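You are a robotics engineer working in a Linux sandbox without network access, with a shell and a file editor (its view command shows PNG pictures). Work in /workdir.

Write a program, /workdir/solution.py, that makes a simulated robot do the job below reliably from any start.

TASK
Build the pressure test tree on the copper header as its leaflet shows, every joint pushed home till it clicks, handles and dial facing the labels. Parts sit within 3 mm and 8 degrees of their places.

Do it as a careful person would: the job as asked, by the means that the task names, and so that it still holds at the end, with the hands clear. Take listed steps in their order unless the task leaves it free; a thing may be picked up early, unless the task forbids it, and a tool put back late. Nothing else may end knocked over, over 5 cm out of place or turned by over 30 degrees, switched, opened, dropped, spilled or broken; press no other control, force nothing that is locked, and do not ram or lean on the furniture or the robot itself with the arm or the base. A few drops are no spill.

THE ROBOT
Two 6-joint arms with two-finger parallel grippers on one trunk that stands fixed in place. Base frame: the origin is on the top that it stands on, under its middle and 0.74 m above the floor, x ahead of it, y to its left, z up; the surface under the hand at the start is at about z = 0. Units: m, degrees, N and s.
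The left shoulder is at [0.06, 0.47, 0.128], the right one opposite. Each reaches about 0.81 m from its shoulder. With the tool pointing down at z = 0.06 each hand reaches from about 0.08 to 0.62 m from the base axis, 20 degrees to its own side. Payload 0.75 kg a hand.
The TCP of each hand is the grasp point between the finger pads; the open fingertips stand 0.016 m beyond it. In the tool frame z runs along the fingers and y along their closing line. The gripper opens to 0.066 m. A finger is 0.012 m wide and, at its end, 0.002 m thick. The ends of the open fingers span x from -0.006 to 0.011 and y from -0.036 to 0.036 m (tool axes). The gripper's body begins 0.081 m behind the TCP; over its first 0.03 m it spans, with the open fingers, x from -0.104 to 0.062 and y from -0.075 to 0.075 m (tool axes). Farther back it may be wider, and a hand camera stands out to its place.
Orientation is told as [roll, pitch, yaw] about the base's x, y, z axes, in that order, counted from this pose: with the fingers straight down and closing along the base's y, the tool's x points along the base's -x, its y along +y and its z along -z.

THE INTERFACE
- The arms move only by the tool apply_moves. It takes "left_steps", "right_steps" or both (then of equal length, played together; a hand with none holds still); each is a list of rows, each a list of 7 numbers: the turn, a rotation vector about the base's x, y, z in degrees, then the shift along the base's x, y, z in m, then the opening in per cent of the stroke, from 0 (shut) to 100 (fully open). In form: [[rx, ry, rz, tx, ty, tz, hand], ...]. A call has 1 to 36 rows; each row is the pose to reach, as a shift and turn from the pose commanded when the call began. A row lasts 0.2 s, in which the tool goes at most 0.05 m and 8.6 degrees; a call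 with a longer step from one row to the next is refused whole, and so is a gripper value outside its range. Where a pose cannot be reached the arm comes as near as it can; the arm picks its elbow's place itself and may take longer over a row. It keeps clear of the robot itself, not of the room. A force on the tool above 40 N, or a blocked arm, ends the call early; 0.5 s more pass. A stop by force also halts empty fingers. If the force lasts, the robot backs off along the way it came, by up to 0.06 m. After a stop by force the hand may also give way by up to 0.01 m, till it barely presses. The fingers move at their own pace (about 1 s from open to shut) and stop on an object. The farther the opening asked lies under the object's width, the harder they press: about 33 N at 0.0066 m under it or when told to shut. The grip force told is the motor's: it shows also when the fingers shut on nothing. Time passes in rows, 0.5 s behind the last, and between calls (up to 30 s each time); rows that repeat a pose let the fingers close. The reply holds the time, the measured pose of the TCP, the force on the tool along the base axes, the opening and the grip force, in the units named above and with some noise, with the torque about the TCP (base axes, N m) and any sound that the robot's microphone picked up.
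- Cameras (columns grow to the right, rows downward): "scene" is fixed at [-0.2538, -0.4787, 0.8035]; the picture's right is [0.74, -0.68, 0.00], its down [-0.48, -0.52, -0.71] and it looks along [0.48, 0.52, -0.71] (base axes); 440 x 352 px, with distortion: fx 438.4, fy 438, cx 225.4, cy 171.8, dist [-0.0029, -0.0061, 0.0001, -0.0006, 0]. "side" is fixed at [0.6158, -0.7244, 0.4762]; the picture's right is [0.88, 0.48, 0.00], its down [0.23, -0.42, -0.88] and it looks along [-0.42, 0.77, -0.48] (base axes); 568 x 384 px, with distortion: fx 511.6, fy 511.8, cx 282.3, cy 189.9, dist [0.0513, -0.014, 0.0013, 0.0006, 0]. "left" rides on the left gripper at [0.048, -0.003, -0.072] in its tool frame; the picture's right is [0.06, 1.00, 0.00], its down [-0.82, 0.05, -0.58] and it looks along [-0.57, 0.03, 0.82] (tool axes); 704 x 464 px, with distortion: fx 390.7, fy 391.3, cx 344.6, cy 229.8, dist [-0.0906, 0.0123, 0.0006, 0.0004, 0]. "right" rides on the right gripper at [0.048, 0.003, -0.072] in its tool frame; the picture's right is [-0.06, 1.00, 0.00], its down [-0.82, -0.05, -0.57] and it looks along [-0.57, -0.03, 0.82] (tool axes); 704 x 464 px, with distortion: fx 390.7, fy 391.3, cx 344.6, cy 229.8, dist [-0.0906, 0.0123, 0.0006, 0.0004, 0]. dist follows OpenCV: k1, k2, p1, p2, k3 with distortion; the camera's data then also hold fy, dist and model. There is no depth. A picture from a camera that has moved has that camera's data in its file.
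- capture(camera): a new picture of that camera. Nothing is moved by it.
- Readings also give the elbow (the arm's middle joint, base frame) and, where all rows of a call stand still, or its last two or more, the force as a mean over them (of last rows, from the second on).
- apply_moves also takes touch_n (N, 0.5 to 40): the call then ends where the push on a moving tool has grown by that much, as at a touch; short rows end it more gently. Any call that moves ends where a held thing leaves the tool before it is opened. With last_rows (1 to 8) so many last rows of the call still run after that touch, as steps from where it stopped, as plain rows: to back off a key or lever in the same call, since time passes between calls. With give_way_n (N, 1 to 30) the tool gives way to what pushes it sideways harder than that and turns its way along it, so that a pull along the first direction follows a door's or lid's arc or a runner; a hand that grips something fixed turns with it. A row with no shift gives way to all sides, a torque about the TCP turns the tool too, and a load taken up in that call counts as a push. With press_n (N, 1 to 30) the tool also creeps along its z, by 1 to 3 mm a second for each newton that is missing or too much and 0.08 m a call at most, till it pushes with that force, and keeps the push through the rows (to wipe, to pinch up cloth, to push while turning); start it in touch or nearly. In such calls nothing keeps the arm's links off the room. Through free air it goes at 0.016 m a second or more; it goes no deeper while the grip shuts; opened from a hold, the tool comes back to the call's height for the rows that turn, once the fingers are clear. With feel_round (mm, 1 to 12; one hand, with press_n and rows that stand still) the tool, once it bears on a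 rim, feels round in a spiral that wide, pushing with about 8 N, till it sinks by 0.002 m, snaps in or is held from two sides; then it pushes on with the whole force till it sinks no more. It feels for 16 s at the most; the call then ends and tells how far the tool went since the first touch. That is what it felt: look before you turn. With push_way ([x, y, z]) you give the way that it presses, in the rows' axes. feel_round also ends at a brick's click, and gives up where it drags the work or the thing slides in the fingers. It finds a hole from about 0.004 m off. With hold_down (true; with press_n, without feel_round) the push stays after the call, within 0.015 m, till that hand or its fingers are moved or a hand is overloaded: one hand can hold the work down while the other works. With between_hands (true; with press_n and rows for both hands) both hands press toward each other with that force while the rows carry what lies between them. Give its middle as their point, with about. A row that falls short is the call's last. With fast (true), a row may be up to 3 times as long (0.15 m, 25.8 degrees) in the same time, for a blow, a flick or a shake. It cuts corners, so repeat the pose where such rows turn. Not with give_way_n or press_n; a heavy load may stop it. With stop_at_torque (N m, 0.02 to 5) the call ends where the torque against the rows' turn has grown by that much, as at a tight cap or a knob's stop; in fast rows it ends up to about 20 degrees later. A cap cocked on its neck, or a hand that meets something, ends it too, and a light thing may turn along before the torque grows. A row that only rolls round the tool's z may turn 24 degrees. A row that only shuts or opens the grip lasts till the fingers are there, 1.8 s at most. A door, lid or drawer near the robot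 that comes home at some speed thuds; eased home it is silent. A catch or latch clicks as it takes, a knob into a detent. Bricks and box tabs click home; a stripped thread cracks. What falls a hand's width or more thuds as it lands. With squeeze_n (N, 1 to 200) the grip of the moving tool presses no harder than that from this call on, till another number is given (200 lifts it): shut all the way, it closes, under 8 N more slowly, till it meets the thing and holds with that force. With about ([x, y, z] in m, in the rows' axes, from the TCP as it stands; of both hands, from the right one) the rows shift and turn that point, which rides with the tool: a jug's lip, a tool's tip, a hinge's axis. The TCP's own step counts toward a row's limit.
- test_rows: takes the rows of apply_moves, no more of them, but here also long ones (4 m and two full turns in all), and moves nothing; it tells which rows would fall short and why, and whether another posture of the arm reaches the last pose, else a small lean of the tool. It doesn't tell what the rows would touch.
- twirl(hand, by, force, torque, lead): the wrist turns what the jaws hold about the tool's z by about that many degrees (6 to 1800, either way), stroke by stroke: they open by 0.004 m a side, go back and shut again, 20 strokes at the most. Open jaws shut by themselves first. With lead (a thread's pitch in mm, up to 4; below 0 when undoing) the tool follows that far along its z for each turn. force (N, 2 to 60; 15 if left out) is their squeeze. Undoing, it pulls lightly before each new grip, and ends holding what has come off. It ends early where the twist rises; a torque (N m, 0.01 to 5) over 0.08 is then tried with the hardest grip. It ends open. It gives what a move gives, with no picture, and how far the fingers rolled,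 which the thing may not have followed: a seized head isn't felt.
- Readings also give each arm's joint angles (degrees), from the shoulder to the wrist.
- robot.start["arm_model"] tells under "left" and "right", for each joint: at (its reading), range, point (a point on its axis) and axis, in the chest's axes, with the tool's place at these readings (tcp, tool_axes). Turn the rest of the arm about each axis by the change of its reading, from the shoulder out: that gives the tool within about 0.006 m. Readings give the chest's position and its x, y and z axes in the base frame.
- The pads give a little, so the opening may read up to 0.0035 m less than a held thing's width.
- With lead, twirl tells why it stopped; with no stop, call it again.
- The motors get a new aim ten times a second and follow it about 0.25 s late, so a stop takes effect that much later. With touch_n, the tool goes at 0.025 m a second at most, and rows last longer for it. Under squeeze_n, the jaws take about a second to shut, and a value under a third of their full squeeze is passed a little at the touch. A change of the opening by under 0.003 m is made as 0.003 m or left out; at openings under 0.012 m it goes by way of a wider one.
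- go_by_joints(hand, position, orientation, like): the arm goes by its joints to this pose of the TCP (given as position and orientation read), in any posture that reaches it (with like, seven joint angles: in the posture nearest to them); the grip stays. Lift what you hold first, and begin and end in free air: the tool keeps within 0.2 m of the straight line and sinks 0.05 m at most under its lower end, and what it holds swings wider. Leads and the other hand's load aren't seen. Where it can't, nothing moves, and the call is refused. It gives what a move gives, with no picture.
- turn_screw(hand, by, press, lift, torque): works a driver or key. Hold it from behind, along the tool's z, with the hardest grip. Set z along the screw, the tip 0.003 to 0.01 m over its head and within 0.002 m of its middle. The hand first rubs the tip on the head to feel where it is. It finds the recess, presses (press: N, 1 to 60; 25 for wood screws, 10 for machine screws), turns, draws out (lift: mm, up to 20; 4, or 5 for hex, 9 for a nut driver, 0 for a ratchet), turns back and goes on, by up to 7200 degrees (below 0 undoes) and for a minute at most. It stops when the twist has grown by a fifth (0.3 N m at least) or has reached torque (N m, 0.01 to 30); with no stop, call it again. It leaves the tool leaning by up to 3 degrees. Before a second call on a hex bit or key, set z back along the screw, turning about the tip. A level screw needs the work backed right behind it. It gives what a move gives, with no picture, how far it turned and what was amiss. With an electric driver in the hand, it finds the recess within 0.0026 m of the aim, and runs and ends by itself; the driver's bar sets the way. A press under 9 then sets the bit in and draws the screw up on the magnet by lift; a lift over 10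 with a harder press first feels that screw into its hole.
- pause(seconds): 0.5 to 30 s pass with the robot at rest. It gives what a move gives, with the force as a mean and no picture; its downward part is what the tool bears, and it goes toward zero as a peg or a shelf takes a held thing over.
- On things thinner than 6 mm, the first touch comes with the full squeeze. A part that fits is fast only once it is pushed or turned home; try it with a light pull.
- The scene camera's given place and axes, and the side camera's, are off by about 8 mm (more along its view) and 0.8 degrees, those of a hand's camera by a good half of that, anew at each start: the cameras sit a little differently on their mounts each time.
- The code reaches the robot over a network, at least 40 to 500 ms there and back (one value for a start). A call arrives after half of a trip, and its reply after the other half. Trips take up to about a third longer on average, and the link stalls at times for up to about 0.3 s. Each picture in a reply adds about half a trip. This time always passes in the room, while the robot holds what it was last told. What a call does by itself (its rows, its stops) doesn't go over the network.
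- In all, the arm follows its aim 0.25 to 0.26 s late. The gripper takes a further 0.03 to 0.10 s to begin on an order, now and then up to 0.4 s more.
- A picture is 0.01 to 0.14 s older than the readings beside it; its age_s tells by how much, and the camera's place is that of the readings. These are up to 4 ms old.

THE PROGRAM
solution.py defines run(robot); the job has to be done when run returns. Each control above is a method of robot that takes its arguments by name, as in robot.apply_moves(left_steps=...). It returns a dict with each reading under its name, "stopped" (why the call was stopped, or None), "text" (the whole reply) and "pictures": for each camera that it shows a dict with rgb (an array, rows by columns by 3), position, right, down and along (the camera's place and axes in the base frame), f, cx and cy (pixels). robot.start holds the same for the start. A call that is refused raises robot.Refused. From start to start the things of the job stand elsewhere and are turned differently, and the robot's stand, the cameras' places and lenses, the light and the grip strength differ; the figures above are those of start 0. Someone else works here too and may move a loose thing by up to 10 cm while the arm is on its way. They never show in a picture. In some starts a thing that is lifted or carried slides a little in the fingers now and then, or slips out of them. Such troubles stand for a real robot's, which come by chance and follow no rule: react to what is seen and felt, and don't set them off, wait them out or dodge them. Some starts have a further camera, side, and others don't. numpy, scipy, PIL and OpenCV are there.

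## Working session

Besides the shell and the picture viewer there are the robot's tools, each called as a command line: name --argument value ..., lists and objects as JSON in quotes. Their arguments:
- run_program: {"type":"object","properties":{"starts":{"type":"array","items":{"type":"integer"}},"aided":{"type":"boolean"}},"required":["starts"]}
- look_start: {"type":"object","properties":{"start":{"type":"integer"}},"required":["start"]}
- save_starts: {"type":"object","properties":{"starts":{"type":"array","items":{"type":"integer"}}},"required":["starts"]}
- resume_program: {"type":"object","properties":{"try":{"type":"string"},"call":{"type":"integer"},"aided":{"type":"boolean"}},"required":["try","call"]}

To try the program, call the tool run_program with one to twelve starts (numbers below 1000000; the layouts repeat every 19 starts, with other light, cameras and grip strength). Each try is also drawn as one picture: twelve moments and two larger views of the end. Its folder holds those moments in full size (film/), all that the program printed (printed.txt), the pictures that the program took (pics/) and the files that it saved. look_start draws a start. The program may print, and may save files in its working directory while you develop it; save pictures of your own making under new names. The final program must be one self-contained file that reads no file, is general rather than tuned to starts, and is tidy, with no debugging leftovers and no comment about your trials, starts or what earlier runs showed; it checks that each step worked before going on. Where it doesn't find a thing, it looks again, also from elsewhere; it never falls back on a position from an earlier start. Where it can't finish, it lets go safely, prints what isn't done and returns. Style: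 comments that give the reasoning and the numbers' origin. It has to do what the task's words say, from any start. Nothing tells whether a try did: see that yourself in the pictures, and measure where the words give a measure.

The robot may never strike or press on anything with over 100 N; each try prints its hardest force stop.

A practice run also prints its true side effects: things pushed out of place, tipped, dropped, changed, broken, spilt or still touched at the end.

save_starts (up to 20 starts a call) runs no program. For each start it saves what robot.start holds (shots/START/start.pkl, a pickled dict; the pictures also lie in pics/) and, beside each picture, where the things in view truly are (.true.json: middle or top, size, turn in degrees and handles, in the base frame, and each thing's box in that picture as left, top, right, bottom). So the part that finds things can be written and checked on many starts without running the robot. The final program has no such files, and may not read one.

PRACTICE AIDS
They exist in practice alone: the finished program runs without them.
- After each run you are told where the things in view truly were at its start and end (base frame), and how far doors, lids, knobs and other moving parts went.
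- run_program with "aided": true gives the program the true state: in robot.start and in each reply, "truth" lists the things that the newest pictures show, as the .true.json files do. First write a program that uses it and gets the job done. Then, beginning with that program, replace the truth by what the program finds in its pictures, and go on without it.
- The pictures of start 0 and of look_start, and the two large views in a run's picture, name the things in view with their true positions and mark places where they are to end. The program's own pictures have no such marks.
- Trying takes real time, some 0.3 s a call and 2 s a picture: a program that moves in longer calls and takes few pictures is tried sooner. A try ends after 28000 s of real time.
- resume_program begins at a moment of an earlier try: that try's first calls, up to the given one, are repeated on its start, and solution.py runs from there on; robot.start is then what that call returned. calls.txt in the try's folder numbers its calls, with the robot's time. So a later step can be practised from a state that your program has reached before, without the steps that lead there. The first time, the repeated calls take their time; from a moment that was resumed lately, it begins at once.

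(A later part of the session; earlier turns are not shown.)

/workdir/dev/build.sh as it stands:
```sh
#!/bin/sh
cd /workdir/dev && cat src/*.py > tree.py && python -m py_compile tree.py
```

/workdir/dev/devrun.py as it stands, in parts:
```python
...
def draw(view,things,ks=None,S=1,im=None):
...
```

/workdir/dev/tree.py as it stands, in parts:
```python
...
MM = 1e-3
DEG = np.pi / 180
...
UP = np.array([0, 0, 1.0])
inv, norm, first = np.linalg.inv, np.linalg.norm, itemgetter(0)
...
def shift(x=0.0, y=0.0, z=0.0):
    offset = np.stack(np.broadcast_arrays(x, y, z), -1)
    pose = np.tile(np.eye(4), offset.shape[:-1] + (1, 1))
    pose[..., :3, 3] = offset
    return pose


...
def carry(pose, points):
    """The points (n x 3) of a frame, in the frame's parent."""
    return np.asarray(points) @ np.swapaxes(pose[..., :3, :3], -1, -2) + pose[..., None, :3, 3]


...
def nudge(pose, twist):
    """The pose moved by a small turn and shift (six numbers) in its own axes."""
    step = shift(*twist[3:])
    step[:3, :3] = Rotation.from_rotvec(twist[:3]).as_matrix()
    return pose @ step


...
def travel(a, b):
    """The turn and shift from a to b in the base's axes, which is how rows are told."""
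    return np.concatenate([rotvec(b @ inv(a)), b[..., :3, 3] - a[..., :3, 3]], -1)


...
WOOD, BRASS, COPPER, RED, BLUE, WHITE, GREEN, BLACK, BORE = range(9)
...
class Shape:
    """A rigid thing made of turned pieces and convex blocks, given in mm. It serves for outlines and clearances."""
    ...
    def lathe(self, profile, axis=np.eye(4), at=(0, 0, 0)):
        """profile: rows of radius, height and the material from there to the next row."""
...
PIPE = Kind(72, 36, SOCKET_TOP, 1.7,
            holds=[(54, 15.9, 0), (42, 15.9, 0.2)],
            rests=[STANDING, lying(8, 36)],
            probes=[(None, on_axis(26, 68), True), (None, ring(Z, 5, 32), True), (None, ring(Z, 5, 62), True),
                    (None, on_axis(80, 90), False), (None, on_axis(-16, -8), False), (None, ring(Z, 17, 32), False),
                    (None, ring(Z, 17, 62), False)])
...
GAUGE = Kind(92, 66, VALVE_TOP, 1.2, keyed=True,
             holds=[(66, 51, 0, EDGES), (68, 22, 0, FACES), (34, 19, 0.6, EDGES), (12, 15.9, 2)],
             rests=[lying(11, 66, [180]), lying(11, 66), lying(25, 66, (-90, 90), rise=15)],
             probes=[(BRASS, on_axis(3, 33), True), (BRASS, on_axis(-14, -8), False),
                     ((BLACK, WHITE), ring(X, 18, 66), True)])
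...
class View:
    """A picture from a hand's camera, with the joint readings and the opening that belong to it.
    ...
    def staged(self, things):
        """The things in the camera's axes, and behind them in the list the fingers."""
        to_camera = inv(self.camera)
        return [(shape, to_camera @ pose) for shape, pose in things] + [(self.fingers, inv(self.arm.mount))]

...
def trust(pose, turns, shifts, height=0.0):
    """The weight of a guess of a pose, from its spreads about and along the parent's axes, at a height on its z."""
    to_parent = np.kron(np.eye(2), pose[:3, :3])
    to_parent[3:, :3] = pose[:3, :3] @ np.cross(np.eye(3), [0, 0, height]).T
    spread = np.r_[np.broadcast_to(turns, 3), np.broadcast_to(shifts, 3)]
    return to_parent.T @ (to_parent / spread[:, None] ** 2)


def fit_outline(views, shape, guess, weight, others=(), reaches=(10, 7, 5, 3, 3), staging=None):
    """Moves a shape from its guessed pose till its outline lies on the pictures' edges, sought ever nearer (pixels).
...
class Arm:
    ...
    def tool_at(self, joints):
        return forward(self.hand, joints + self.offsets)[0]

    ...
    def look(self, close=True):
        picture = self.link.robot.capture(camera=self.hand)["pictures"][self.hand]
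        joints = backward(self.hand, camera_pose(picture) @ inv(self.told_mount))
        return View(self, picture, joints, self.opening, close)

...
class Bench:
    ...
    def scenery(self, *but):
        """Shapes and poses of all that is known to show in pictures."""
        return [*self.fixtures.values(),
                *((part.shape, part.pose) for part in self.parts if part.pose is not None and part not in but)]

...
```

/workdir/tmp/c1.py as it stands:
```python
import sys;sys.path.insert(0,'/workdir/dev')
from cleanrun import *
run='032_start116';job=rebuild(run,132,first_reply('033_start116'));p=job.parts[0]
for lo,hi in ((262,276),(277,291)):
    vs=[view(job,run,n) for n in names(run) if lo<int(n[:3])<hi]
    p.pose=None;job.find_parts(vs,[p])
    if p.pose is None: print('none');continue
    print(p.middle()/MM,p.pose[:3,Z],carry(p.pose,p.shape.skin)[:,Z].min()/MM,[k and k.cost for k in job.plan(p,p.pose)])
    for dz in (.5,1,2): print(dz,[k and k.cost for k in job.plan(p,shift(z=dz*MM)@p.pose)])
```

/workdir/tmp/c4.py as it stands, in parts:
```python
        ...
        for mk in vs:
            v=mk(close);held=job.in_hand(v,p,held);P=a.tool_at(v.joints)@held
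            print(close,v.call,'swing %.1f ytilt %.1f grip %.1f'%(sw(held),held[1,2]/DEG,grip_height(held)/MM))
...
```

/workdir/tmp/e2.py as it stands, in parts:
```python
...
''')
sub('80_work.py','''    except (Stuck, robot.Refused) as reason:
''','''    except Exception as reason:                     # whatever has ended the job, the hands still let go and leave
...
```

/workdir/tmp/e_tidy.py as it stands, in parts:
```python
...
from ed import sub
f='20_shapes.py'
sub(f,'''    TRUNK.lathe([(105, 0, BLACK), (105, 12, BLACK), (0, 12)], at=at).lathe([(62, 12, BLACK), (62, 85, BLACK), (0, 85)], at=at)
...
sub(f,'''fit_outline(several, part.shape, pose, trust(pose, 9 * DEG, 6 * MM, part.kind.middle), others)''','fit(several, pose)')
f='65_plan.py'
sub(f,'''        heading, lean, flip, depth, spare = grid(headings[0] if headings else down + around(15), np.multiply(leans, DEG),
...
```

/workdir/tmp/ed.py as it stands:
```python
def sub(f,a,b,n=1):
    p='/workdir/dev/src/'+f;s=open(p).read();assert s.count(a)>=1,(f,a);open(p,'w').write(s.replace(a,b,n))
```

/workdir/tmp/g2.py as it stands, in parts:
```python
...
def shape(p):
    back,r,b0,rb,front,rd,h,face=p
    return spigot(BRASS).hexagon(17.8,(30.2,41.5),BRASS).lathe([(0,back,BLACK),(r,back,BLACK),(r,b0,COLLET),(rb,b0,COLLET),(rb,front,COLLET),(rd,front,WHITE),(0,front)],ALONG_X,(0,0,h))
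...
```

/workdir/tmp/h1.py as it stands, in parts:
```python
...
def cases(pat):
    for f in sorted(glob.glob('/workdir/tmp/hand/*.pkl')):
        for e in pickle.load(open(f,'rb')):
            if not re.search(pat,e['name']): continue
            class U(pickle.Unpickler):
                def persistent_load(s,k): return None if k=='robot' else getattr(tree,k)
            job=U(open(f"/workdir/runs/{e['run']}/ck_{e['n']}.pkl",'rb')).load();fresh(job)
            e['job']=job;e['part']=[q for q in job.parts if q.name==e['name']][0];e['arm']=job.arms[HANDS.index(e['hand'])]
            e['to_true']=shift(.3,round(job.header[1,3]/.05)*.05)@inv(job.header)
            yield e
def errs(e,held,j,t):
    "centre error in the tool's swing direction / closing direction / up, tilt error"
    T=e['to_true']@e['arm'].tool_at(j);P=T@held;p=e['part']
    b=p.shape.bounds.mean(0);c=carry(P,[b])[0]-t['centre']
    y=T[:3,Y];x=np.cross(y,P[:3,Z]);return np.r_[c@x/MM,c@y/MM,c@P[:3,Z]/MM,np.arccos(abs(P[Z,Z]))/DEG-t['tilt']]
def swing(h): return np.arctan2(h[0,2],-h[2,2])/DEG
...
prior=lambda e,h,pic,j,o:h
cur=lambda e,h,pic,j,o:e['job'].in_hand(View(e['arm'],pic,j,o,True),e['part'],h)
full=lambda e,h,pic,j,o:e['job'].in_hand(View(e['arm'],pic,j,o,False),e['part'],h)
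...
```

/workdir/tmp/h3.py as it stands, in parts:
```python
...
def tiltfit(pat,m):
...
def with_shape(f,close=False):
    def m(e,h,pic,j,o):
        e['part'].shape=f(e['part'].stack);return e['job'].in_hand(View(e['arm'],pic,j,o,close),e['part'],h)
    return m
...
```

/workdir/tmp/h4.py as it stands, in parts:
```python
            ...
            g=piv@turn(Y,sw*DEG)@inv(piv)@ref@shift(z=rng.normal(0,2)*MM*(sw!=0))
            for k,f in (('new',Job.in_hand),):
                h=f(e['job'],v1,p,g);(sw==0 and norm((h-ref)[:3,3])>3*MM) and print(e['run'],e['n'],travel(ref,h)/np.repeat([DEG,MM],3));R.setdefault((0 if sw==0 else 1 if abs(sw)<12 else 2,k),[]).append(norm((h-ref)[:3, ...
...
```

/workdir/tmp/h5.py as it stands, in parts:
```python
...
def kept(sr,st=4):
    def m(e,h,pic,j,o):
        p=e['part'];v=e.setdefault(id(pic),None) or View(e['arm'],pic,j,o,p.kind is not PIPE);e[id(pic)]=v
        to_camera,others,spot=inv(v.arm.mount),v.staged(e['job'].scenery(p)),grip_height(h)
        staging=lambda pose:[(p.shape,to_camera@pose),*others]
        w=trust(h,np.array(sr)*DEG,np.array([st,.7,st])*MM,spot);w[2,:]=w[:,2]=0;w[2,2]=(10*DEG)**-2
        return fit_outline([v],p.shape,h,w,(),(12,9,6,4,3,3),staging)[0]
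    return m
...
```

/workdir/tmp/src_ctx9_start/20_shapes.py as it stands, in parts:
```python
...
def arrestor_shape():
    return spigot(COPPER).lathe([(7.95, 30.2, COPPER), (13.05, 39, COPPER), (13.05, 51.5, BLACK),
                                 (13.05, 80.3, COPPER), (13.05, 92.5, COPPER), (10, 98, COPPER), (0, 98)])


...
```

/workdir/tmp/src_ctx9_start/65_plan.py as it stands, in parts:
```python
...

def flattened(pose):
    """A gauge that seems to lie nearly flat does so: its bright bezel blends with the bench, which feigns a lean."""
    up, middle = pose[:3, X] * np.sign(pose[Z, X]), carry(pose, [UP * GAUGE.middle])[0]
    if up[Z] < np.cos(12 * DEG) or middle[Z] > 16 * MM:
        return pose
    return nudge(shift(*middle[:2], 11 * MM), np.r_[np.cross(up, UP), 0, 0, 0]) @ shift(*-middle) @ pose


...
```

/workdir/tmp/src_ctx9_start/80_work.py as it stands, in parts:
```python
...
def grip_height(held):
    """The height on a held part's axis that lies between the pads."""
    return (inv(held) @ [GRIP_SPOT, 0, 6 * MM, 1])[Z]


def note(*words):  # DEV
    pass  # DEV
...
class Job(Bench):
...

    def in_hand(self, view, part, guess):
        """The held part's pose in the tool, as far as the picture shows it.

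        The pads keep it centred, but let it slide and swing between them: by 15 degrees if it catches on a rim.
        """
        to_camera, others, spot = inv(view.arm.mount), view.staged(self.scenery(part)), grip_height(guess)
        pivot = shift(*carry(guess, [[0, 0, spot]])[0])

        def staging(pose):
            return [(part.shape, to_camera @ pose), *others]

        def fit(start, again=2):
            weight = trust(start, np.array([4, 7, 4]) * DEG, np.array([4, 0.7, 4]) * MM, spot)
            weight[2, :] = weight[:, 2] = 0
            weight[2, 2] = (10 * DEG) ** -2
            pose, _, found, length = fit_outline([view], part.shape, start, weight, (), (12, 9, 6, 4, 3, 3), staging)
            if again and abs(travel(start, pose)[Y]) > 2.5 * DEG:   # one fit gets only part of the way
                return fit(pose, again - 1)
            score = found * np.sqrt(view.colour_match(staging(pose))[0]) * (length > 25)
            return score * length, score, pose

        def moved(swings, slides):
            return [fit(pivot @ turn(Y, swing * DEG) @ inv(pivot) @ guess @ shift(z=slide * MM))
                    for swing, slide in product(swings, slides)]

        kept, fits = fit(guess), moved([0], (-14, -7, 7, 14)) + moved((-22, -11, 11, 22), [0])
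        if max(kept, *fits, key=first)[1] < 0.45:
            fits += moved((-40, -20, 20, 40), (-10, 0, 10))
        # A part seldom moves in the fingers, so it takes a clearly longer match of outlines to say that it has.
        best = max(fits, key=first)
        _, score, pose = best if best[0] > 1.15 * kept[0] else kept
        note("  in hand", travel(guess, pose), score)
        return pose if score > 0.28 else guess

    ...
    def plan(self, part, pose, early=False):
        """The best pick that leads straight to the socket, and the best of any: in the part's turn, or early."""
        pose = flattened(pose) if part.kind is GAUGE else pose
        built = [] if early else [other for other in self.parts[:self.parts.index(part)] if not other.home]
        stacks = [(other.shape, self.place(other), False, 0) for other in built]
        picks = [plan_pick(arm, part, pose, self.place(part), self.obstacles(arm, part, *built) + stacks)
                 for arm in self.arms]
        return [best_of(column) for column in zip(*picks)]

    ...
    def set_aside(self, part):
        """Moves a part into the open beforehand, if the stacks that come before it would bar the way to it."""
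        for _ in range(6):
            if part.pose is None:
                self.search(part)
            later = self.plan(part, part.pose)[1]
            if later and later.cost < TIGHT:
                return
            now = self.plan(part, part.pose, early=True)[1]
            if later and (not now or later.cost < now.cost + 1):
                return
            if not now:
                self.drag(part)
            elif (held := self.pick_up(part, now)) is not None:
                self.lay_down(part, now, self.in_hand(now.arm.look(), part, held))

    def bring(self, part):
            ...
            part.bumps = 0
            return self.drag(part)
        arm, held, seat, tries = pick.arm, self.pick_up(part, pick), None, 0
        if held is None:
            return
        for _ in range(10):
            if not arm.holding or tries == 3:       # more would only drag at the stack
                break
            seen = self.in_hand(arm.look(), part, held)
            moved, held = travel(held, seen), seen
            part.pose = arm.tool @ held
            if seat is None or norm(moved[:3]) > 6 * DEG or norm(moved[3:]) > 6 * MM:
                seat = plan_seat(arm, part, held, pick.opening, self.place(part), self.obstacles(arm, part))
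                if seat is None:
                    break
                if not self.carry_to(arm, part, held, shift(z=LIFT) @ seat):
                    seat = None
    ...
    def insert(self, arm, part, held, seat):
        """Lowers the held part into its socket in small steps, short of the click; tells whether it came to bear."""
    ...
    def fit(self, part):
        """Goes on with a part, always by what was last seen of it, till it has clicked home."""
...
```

```bash
cd /workdir && export OMP_NUM_THREADS=1 OPENBLAS_NUM_THREADS=1 && cat > tmp/e9.py <<'EOF'
import sys;sys.path.insert(0,'/workdir/tmp')
from ed import sub
sub('65_plan.py','''def flattened(pose):
    """A gauge that seems to lie nearly flat does so: its bright bezel blends with the bench, which feigns a lean."""
    up, middle = pose[:3, X] * np.sign(pose[Z, X]), carry(pose, [UP * GAUGE.middle])[0]
    if up[Z] < np.cos(12 * DEG) or middle[Z] > 16 * MM:
        return pose
    return nudge(shift(*middle[:2], 11 * MM), np.r_[np.cross(up, UP), 0, 0, 0]) @ shift(*-middle) @ pose
''','''def settled(part, pose):
    """A measured pose, put right for planning: a part lies on the bench, not in it, where no finger could reach it.

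    And a gauge that seems to lie nearly flat does so: its bright bezel blends with the bench, which feigns a lean.
    """
    up, middle = pose[:3, X] * np.sign(pose[Z, X]), part.middle(pose)
    if part.kind is GAUGE and up[Z] > np.cos(12 * DEG) and middle[Z] < 16 * MM:
        pose = nudge(shift(*middle[:2], 11 * MM), np.r_[np.cross(up, UP), 0, 0, 0]) @ shift(*-middle) @ pose
    return shift(z=max(-carry(pose, part.shape.skin)[:, Z].min(), 0)) @ pose
''')
sub('80_work.py','''        pose = flattened(pose) if part.kind is GAUGE else pose
''','''        pose = settled(part, pose)
''')
EOF
python tmp/e9.py && sh dev/build.sh && python tmp/c1.py 2>&1 | grep -v sight | tail -20
```

```text
[408.84 283.43   5.56] [-0.01  1.   -0.01] -2.486944104462237 [np.float64(1.562041820056003), np.float64(1.1164009835234792)]
0.5 [np.float64(1.562041820056003), np.float64(1.1164009835234792)]
1 [np.float64(1.562041820056003), np.float64(1.1164009835234792)]
2 [np.float64(1.562041820056003), np.float64(1.1164009835234792)]
[408.78 283.02   5.22] [-0.    1.    0.01] -2.720859849354491 [np.float64(1.4787563174311624), np.float64(1.0709909972882283)]
0.5 [np.float64(1.4787563174311624), np.float64(1.0709909972882283)]
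1 [np.float64(1.4787563174311624), np.float64(1.0709909972882283)]
2 [np.float64(1.4787563174311624), np.float64(1.0709909972882283)]
```

```bash
cd /workdir && export OMP_NUM_THREADS=1 OPENBLAS_NUM_THREADS=1 && cat > tmp/e9.py <<'EOF'
import sys;sys.path.insert(0,'/workdir/tmp')
from ed import sub
sub('80_work.py','''        def fit(start, again=2):
            weight = trust(start, np.array([4, 7, 4]) * DEG, np.array([4, 0.7, 4]) * MM, spot)
''','''        def fit(start, turns=(4, 7, 4), again=2):
            weight = trust(start, np.multiply(turns, DEG), np.array([4, 0.7, 4]) * MM, spot)
''')
sub('80_work.py','''                return fit(pose, again - 1)
''','''                return fit(pose, turns, again - 1)
''')
sub('80_work.py','''        kept, fits = fit(guess), moved([0], (-14, -7, 7, 14)) + moved((-22, -11, 11, 22), [0])
''','''        kept, fits = fit(guess, 1, 0), moved([0], (-14, -7, 7, 14)) + moved((-22, -11, 0, 11, 22), [0])
''')
sub('80_work.py','''        _, score, pose = best if best[0] > 1.15 * kept[0] else kept
        note("  in hand", travel(guess, pose), score)
''','''        _, score, pose = best if best[0] > 1.15 * kept[0] else kept
        note("  in hand", travel(guess, pose), score, best[0] / (kept[0] + 1e-9))
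''')
EOF
python tmp/e9.py && sh dev/build.sh && python tmp/c4.py 1 2>&1 | grep -v sight | tail -30
```

```text
  in hand [-0.5 0.1 0.4 -1.1 0.7 -0.6] 0.51 1.00
False 272_left swing -44.8 ytilt -0.2 grip 51.5
  in hand [-0.1 0.1 0.1 0.0 0.1 -0.1] 0.29 1.02
False 274_left swing -44.8 ytilt -0.4 grip 51.5
  in hand [0.0 0.1 -0.0 0.0 -0.1 0.2] 0.57 1.00
False 276_left swing -45.0 ytilt -0.4 grip 51.7
  in hand [0.1 0.1 -0.1 0.1 -0.1 -0.7] 0.46 0.98
False 278_left swing -45.1 ytilt -0.2 grip 51.3
  in hand [0.6 0.0 -0.6 -1.5 -0.7 -1.0] 0.42 0.98
False 296_left swing -45.1 ytilt 0.6 grip 49.5
  in hand [-0.6 0.1 0.6 0.2 0.9 -1.1] 0.39 0.98
False 317_left swing -45.1 ytilt -0.2 grip 48.9
  in hand [-1.2 0.1 1.1 -1.2 3.2 -3.0] 0.80 1.03
False 159_left swing -44.1 ytilt -1.3 grip 50.1
  in hand [0.0 0.1 -0.0 0.0 -0.0 -0.2] 0.80 1.05
False 161_left swing -44.2 ytilt -1.2 grip 50.0
  in hand [-1.2 18.5 0.0 7.8 0.6 -11.7] 0.73 1.55
False 179_left swing -62.8 ytilt -2.0 grip 50.2
  in hand [0.0 0.1 -0.0 0.0 -0.0 -0.0] 0.75 1.01
False 181_left swing -62.8 ytilt -2.0 grip 50.2
  in hand [-0.4 14.1 -0.5 2.7 -0.3 -11.4] 0.74 1.54
False 197_left swing -76.9 ytilt -1.6 grip 49.1
```

```bash
cd /workdir && export OMP_NUM_THREADS=1 OPENBLAS_NUM_THREADS=1 && cat > tmp/e9.py <<'EOF'
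import sys;sys.path.insert(0,'/workdir/tmp')
from ed import sub
sub('80_work.py','''    def in_hand(self, view, part, guess):
        """The held part's pose in the tool, as far as the picture shows it.

        The pads keep it centred, but let it slide and swing between them: by 15 degrees if it catches on a rim.
        """
        to_camera, others, spot = inv(view.arm.mount), view.staged(self.scenery(part)), grip_height(guess)
''','''    def in_hand(self, arm, part, guess):
        """The held part's pose in the tool, as far as a new picture shows it.

        The pads keep it centred, but let it slide and swing between them: by 15 degrees if it catches on a rim.
        """
        view = arm.look(close=part.kind is not PIPE)                # plastic does not mirror, and its ring is thin
        to_camera, others, spot = inv(arm.mount), view.staged(self.scenery(part)), grip_height(guess)
''')
sub('80_work.py','self.in_hand(now.arm.look(), part, held)','self.in_hand(now.arm, part, held)')
sub('80_work.py','self.in_hand(arm.look(), part, held)','self.in_hand(arm, part, held)')
EOF
python tmp/e9.py && sh dev/build.sh && cat >> dev/devrun.py <<'EOF'
def IH(job,view,part,guess):
    a=view.arm;a.look=lambda close=True:view
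    try: return job.in_hand(a,part,guess)
    finally: del a.look
EOF
sed -i "s/e\['job'\].in_hand(/IH(e['job'],/g" tmp/h1.py tmp/h3.py && sed -i "s/job.in_hand(v/IH(job,v/" tmp/c4.py && sed -i "s/('new',Job.in_hand)/('new',IH)/" tmp/h4.py && cat > tmp/h6.py <<'EOF'
import sys;sys.path.insert(0,'/workdir/tmp')
from h3 import *
def arr(r=13.05,lo=51.5,hi=80.3,top=98,sh=92.5,rs=7.95,c0=30.2,c1=39,rb=None):
    rb=rb or r
    def f(c):
        s=Shape().lathe([(0,0,COPPER),(rs-.95,0,COPPER),(rs,1,COPPER),(rs,c0)])
        mid=[(r,lo,BLACK),(r,hi,COPPER)] if rb==r else [(r,lo,BLACK),(rb,lo,BLACK),(rb,hi,BLACK),(r,hi,COPPER)]
        return s.lathe([(rs,c0,COPPER),(r,c1,COPPER)]+mid+[(r,sh,COPPER),(r-3.05,top,COPPER),(0,top)])
    return f
if __name__=='__main__':
    print('prior',tiltfit('arrestor',prior))
    for kw in (dict(),dict(r=12.9),dict(r=12.8),dict(lo=50.5,hi=79.3),dict(lo=50.5),dict(hi=79.3)):
        print(kw,tiltfit('arrestor',with_shape(arr(**kw),True)),flush=True)
    print('full',tiltfit('arrestor',with_shape(arr(),False)),flush=True)
EOF
time python tmp/h6.py
```

```text
prior n 15 top leans away by -0.5 rms 0.68; centre mean [ 2.54 -0.12 -1.26] sd [1.04 1.35 1.95] max [4.  2.7 4.3]
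{} n 15 top leans away by -0.9 rms 1.24; centre mean [ 1.74  0.26 -1.62] sd [1.12 0.97 1.01] max [3.3 2.6 3.7]
{'r': 12.9} n 15 top leans away by -0.9 rms 1.15; centre mean [ 1.35  0.27 -1.69] sd [1.11 0.99 0.93] max [2.8 2.7 3.4]
{'r': 12.8} n 15 top leans away by -0.8 rms 1.16; centre mean [ 1.02  0.28 -1.68] sd [1.12 1.03 0.81] max [2.6 2.9 3.2]
{'lo': 50.5, 'hi': 79.3} n 15 top leans away by 0.0 rms 0.93; centre mean [ 1.07  0.25 -1.08] sd [1.14 0.98 0.83] max [2.7 2.6 2.5]
{'lo': 50.5} n 15 top leans away by -0.3 rms 1.55; centre mean [ 1.71  0.29 -1.04] sd [1.22 1.   0.99] max [2.9 2.7 3.4]
{'hi': 79.3} n 15 top leans away by -0.8 rms 0.70; centre mean [ 1.08  0.25 -1.47] sd [1.22 1.   0.75] max [3.2 2.7 2.9]
full n 15 top leans away by -0.6 rms 0.63; centre mean [ 1.3   0.29 -1.8 ] sd [1.53 0.89 1.08] max [3.2 2.3 3.7]
real	2m38.192s
user	2m37.470s
sys	0m0.584s
```

```bash
cd /workdir && export OMP_NUM_THREADS=1 OPENBLAS_NUM_THREADS=1 && cat > tmp/h7.py <<'EOF'
import sys;sys.path.insert(0,'/workdir/tmp')
from h1 import *
import cv2
ims=[]
for e in cases('arrestor'):
    if len(e['pics'])<2: continue
    i,pic,j,o,t=e['pics'][1]
    if len(ims)==0: print(t)
    v=View(e['arm'],pic,j,o,True);h=IH(e['job'],v,e['part'],e['held']);v=View(e['arm'],pic,j,o,False);v.rgb=pic['rgb']
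    P=e['arm'].tool_at(j)@h
    print(e['run'],e['hand'],'swing %.0f grip %.0f'%(swing(h),grip_height(h)/MM),'open %.1f'%(o/MM),errs(e,h,j,t))
    ims.append(draw(v,[(e['part'].shape,P)],S=1.4)[0:650,330:660])
    if len(ims)==8: break
cv2.imwrite('tmp/m.png',np.vstack([np.hstack(ims[:4]),np.hstack(ims[4:8])]))
EOF
python tmp/h7.py
```

```text
{'name': 'hammer arrestor', 'centre': [0.299, 0.081, 0.255], 'size': [0.026, 0.026, 0.098], 'yaw': 80.0, 'tilt': 4, 'foot_top_z': [0.205, 0.305]}
030_start10 left swing -75 grip 57 open 24.5 [ 1.03  0.08 -1.79 -0.72]
030_start11 right swing -75 grip 53 open 24.7 [ 1.93  0.2  -0.71  0.48]
030_start12 left swing -89 grip 52 open 24.2 [ 2.03 -1.36 -1.17  0.11]
030_start13 right swing -74 grip 51 open 24.6 [ 2.33 -0.81 -1.41 -0.11]
030_start14 right swing -89 grip 69 open 23.8 [ 2.72  0.62 -0.26 -1.17]
030_start15 left swing -74 grip 52 open 24.5 [ 2.56  0.45 -1.57 -0.37]
030_start16 right swing 90 grip 52 open 24.6 [-0.8  -0.35 -3.32 -1.29]
030_start17 right swing -73 grip 52 open 24.6 [ 0.95  1.38 -2.85 -0.92]
```

View /workdir/tmp/m.png

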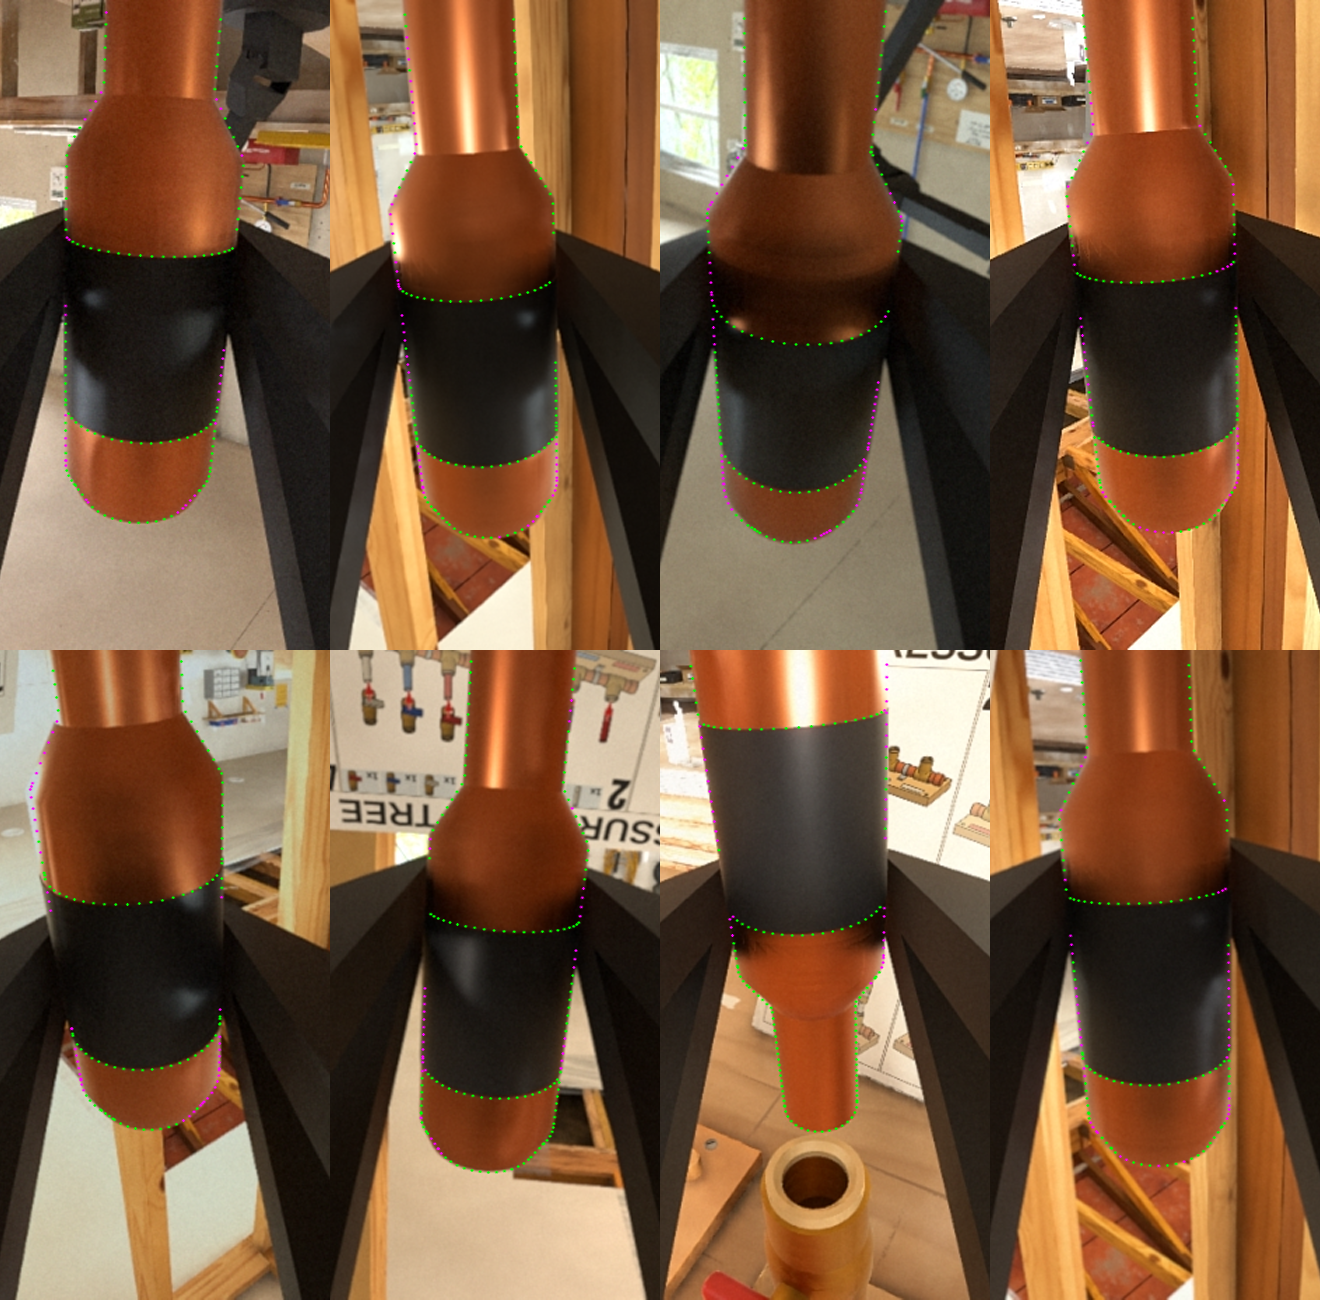

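```bash
cd /workdir && export OMP_NUM_THREADS=1 OPENBLAS_NUM_THREADS=1 && cat > tmp/h8.py <<'EOF'
import sys;sys.path.insert(0,'/workdir/tmp')
from h6 import *
def prep(pat,close):
    E=[]
    for e in cases(pat):
        if len(e['pics'])<2 or not e['pics'][1][4] or e['pics'][1][4]['tilt']>12: continue
        e['views']=[View(e['arm'],pic,j,o,close) for i,pic,j,o,t in e['pics'][:2]];E.append(e)
    return E
def keep(e,v,h,sr=1):
    p=e['part'];to_camera,others,spot=inv(v.arm.mount),v.staged(e['job'].scenery(p)),grip_height(h)
    staging=lambda pose:[(p.shape,to_camera@pose),*others]
    w=trust(h,sr*DEG,np.array([4,.7,4])*MM,spot);w[2,:]=w[:,2]=0;w[2,2]=(10*DEG)**-2
    return fit_outline([v],p.shape,h,w,(),(12,9,6,4,3,3),staging)
def score(E,f):
    C=[];V=[];F=[]
    for e in E:
        if f: e['part'].shape=f(e['part'].stack)
        h=e['held']
        for v in e['views']: h,_,found,_=keep(e,v,h)
        _,_,j,o,t=e['pics'][1];s=1 if swing(e['held'])<0 else -1
        T=e['to_true']@e['arm'].tool_at(j);P=T@h;y=T[:3,Y];x=np.cross(y,P[:3,Z])
        V.append([-x[2]*s/DEG,-y[2]/DEG,t['tilt']]);C.append(errs(e,h,j,t)[:3]*[s,1,1]);F.append(found)
    V=np.array(V);C=np.array(C);b=np.arange(-3,3,.1);R=[np.sqrt(np.mean((np.hypot(V[:,0]-bb,V[:,1])-V[:,2])**2)) for bb in b]
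    return f'n {len(V)} lean {b[np.argmin(R)]:.1f} rms {min(R):.2f}; centre {C.mean(0).round(2)} sd {C.std(0).round(2)} found {np.mean(F):.3f}'
if __name__=='__main__':
  for close in (True,False):
    E=prep('arrestor',close)
    for kw in (dict(),dict(lo=50.5,hi=79.3),dict(lo=50.5,hi=78.8),dict(lo=50,hi=78.3),dict(lo=50.5,hi=78.8,r=12.9),dict(lo=50.5,hi=78.8,r=12.9,rb=13.05),dict(lo=50.5,hi=78.8,c0=29.5,c1=38,sh=91.5,top=97),dict(lo=50.5,hi=78.8,c0=29.5,c1=38,sh=91.5,top=97,r=12.9),dict(lo=50.5,hi=78.8,c0=29.5,c1=38,sh=91.5,top=97,r=12.9,rs=7.85)):
        print(close,kw,score(E,arr(**kw)),flush=True)
  for pat in ('pipe','valve','gauge','nipple'): print(pat,score(prep(pat,pat!='pipe'),None))
EOF
time python tmp/h8.py
```

```text
True {} n 15 lean -0.7 rms 0.62; centre [ 1.61  0.27 -1.59] sd [1.12 0.97 1.02] found 0.790
True {'lo': 50.5, 'hi': 79.3} n 15 lean 0.3 rms 0.69; centre [ 0.96  0.26 -1.08] sd [1.11 0.97 0.83] found 0.782
True {'lo': 50.5, 'hi': 78.8} n 15 lean 0.0 rms 0.67; centre [ 0.58  0.26 -0.71] sd [1.09 0.97 1.36] found 0.748
True {'lo': 50, 'hi': 78.3} n 15 lean 0.1 rms 0.70; centre [ 0.42  0.27 -0.35] sd [1.06 0.99 1.38] found 0.733
True {'lo': 50.5, 'hi': 78.8, 'r': 12.9} n 15 lean 0.0 rms 0.69; centre [ 0.17  0.28 -0.78] sd [1.13 0.99 1.41] found 0.744
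True {'lo': 50.5, 'hi': 78.8, 'r': 12.9, 'rb': 13.05} n 15 lean -0.1 rms 0.66; centre [ 0.27  0.25 -0.79] sd [1.12 0.98 1.42] found 0.759
True {'lo': 50.5, 'hi': 78.8, 'c0': 29.5, 'c1': 38, 'sh': 91.5, 'top': 97} n 15 lean -0.6 rms 0.58; centre [ 1.03  0.27 -1.11] sd [1.09 0.97 0.83] found 0.783
True {'lo': 50.5, 'hi': 78.8, 'c0': 29.5, 'c1': 38, 'sh': 91.5, 'top': 97, 'r': 12.9} n 15 lean -0.6 rms 0.59; centre [ 0.65  0.28 -1.21] sd [1.1  0.98 0.79] found 0.792
True {'lo': 50.5, 'hi': 78.8, 'c0': 29.5, 'c1': 38, 'sh': 91.5, 'top': 97, 'r': 12.9, 'rs': 7.85} n 15 lean -0.5 rms 0.62; centre [ 0.53  0.29 -1.28] sd [1.09 0.99 0.79] found 0.789
False {} n 15 lean -0.6 rms 0.59; centre [ 1.5   0.25 -1.39] sd [1.14 0.9  1.54] found 0.642
False {'lo': 50.5, 'hi': 79.3} n 15 lean 0.5 rms 0.73; centre [ 0.82  0.25 -0.82] sd [1.13 0.93 1.42] found 0.659
False {'lo': 50.5, 'hi': 78.8} n 15 lean -0.1 rms 0.63; centre [ 0.37  0.25 -0.71] sd [1.08 0.94 1.56] found 0.606
False {'lo': 50, 'hi': 78.3} n 15 lean 0.0 rms 0.66; centre [ 0.29  0.26 -0.27] sd [1.18 0.96 1.6 ] found 0.567
False {'lo': 50.5, 'hi': 78.8, 'r': 12.9} n 15 lean -0.1 rms 0.65; centre [ 0.04  0.26 -0.8 ] sd [1.15 0.95 1.47] found 0.589
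False {'lo': 50.5, 'hi': 78.8, 'r': 12.9, 'rb': 13.05} n 15 lean 0.1 rms 0.64; centre [ 0.18  0.24 -0.86] sd [1.15 0.96 1.4 ] found 0.638
False {'lo': 50.5, 'hi': 78.8, 'c0': 29.5, 'c1': 38, 'sh': 91.5, 'top': 97} n 15 lean -0.6 rms 0.62; centre [ 0.59  0.27 -0.98] sd [1.42 0.91 1.36] found 0.660
False {'lo': 50.5, 'hi': 78.8, 'c0': 29.5, 'c1': 38, 'sh': 91.5, 'top': 97, 'r': 12.9} n 15 lean -0.6 rms 0.62; centre [ 0.52  0.25 -1.01] sd [1.13 0.94 1.35] found 0.644
False {'lo': 50.5, 'hi': 78.8, 'c0': 29.5, 'c1': 38, 'sh': 91.5, 'top': 97, 'r': 12.9, 'rs': 7.85} n 15 lean -0.3 rms 0.71; centre [ 0.29  0.26 -1.18] sd [1.07 0.94 1.42] found 0.646
pipe n 47 lean -0.2 rms 0.99; centre [ 0.15  0.08 -0.44] sd [0.66 0.54 0.45] found 0.755
valve n 44 lean 0.7 rms 1.39; centre [ 0.82 -0.04 -0.35] sd [0.91 0.99 0.93] found 0.669
gauge n 15 lean 0.0 rms 1.13; centre [ 0.31  0.05 -0.69] sd [0.99 0.83 0.79] found 0.795
nipple n 15 lean 0.2 rms 0.48; centre [ 0.93 -0.23 -0.36] sd [0.55 0.67 0.66] found 0.752
real	0m39.142s
user	0m38.078s
sys	0m0.797s
```

```bash
cd /workdir && export OMP_NUM_THREADS=1 OPENBLAS_NUM_THREADS=1 && cat > tmp/e9.py <<'EOF'
import sys;sys.path.insert(0,'/workdir/tmp')
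from ed import sub
sub('20_shapes.py','''(7.95, 30.2, COPPER), (13.05, 39, COPPER), (13.05, 51.5, BLACK),
                                 (13.05, 80.3, COPPER), (13.05, 92.5, COPPER), (10, 98, COPPER), (0, 98)])''','''(7.95, 29.6, COPPER), (12.9, 38.2, COPPER), (12.9, 50.5, BLACK),
                                 (12.9, 78.9, COPPER), (12.9, 91.7, COPPER), (9.85, 97.3, COPPER), (0, 97.3)])''')
EOF
python tmp/e9.py && sh dev/build.sh && cat > tmp/h9.py <<'EOF'
import sys;sys.path.insert(0,'/workdir/tmp')
from h8 import *
print(score(prep('arrestor',True),None))
EOF
python tmp/h9.py; time python tmp/h4.py pipe; cat solution.py
```

```text
n 15 lean -0.4 rms 0.61; centre [ 0.64  0.28 -1.14] sd [1.12 0.98 0.78] found 0.791
pipe (0, 'new') 47 median 0.2 >2.5mm 0 >5 0 max 2
pipe (1, 'new') 47 median 1.1 >2.5mm 14 >5 3 max 8
pipe (2, 'new') 47 median 0.8 >2.5mm 4 >5 3 max 24
import sys; sys.path.insert(0,'/workdir/dev')
from devrun import *
def run(robot): quiet(robot)
real	1m52.436s
user	1m52.050s
sys	0m0.127s
```

```bash
cd /workdir && export OMP_NUM_THREADS=1 OPENBLAS_NUM_THREADS=1 && cat > tmp/e9.py <<'EOF'
import sys;sys.path.insert(0,'/workdir/tmp')
from ed import sub
sub('80_work.py','def in_hand(self, arm, part, guess):','def in_hand(self, arm, part, guess, knocked=False):')
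sub('80_work.py','''        kept, fits = fit(guess, 1, 0), moved([0], (-14, -7, 7, 14)) + moved((-22, -11, 0, 11, 22), [0])
''','''        kept = fit(guess) if knocked else fit(guess, 1, 0)
        fits = moved([0], (-14, -7, 7, 14)) + moved((-22, -11, 0, 11, 22), [0])
''')
sub('80_work.py','self.in_hand(arm, part, held)','self.in_hand(arm, part, held, knocked=tries > 0)')
EOF
python tmp/e9.py && sh dev/build.sh && grep -n "def in_hand" -A36 dev/tree.py | head -50
```

```text
1739:    def in_hand(self, arm, part, guess, knocked=False):
1740-        """The held part's pose in the tool, as far as a new picture shows it.
1741-
1742-        The pads keep it centred, but let it slide and swing between them: by 15 degrees if it catches on a rim.
1743-        """
1744-        view = arm.look(close=part.kind is not PIPE)                # plastic does not mirror, and its ring is thin
1745-        to_camera, others, spot = inv(arm.mount), view.staged(self.scenery(part)), grip_height(guess)
1746-        pivot = shift(*carry(guess, [[0, 0, spot]])[0])
1747-
1748-        def staging(pose):
1749-            return [(part.shape, to_camera @ pose), *others]
1750-
1751-        def fit(start, turns=(4, 7, 4), again=2):
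1752-            weight = trust(start, np.multiply(turns, DEG), np.array([4, 0.7, 4]) * MM, spot)
1753-            weight[2, :] = weight[:, 2] = 0
1754-            weight[2, 2] = (10 * DEG) ** -2
1755-            pose, _, found, length = fit_outline([view], part.shape, start, weight, (), (12, 9, 6, 4, 3, 3), staging)
1756-            if again and abs(travel(start, pose)[Y]) > 2.5 * DEG:   # one fit gets only part of the way
1757-                return fit(pose, turns, again - 1)
1758-            score = found * np.sqrt(view.colour_match(staging(pose))[0]) * (length > 25)
1759-            return score * length, score, pose
1760-
1761-        def moved(swings, slides):
1762-            return [fit(pivot @ turn(Y, swing * DEG) @ inv(pivot) @ guess @ shift(z=slide * MM))
1763-                    for swing, slide in product(swings, slides)]
1764-
1765-        kept = fit(guess) if knocked else fit(guess, 1, 0)
1766-        fits = moved([0], (-14, -7, 7, 14)) + moved((-22, -11, 0, 11, 22), [0])
1767-        if max(kept, *fits, key=first)[1] < 0.45:
1768-            fits += moved((-40, -20, 20, 40), (-10, 0, 10))
1769-        # A part seldom moves in the fingers, so it takes a clearly longer match of outlines to say that it has.
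1770-        best = max(fits, key=first)
1771-        _, score, pose = best if best[0] > 1.15 * kept[0] else kept
1772-        note("  in hand", travel(guess, pose), score, best[0] / (kept[0] + 1e-9))
1773-        return pose if score > 0.28 else guess
1774-
1775-    def view_socket(self, part):
```

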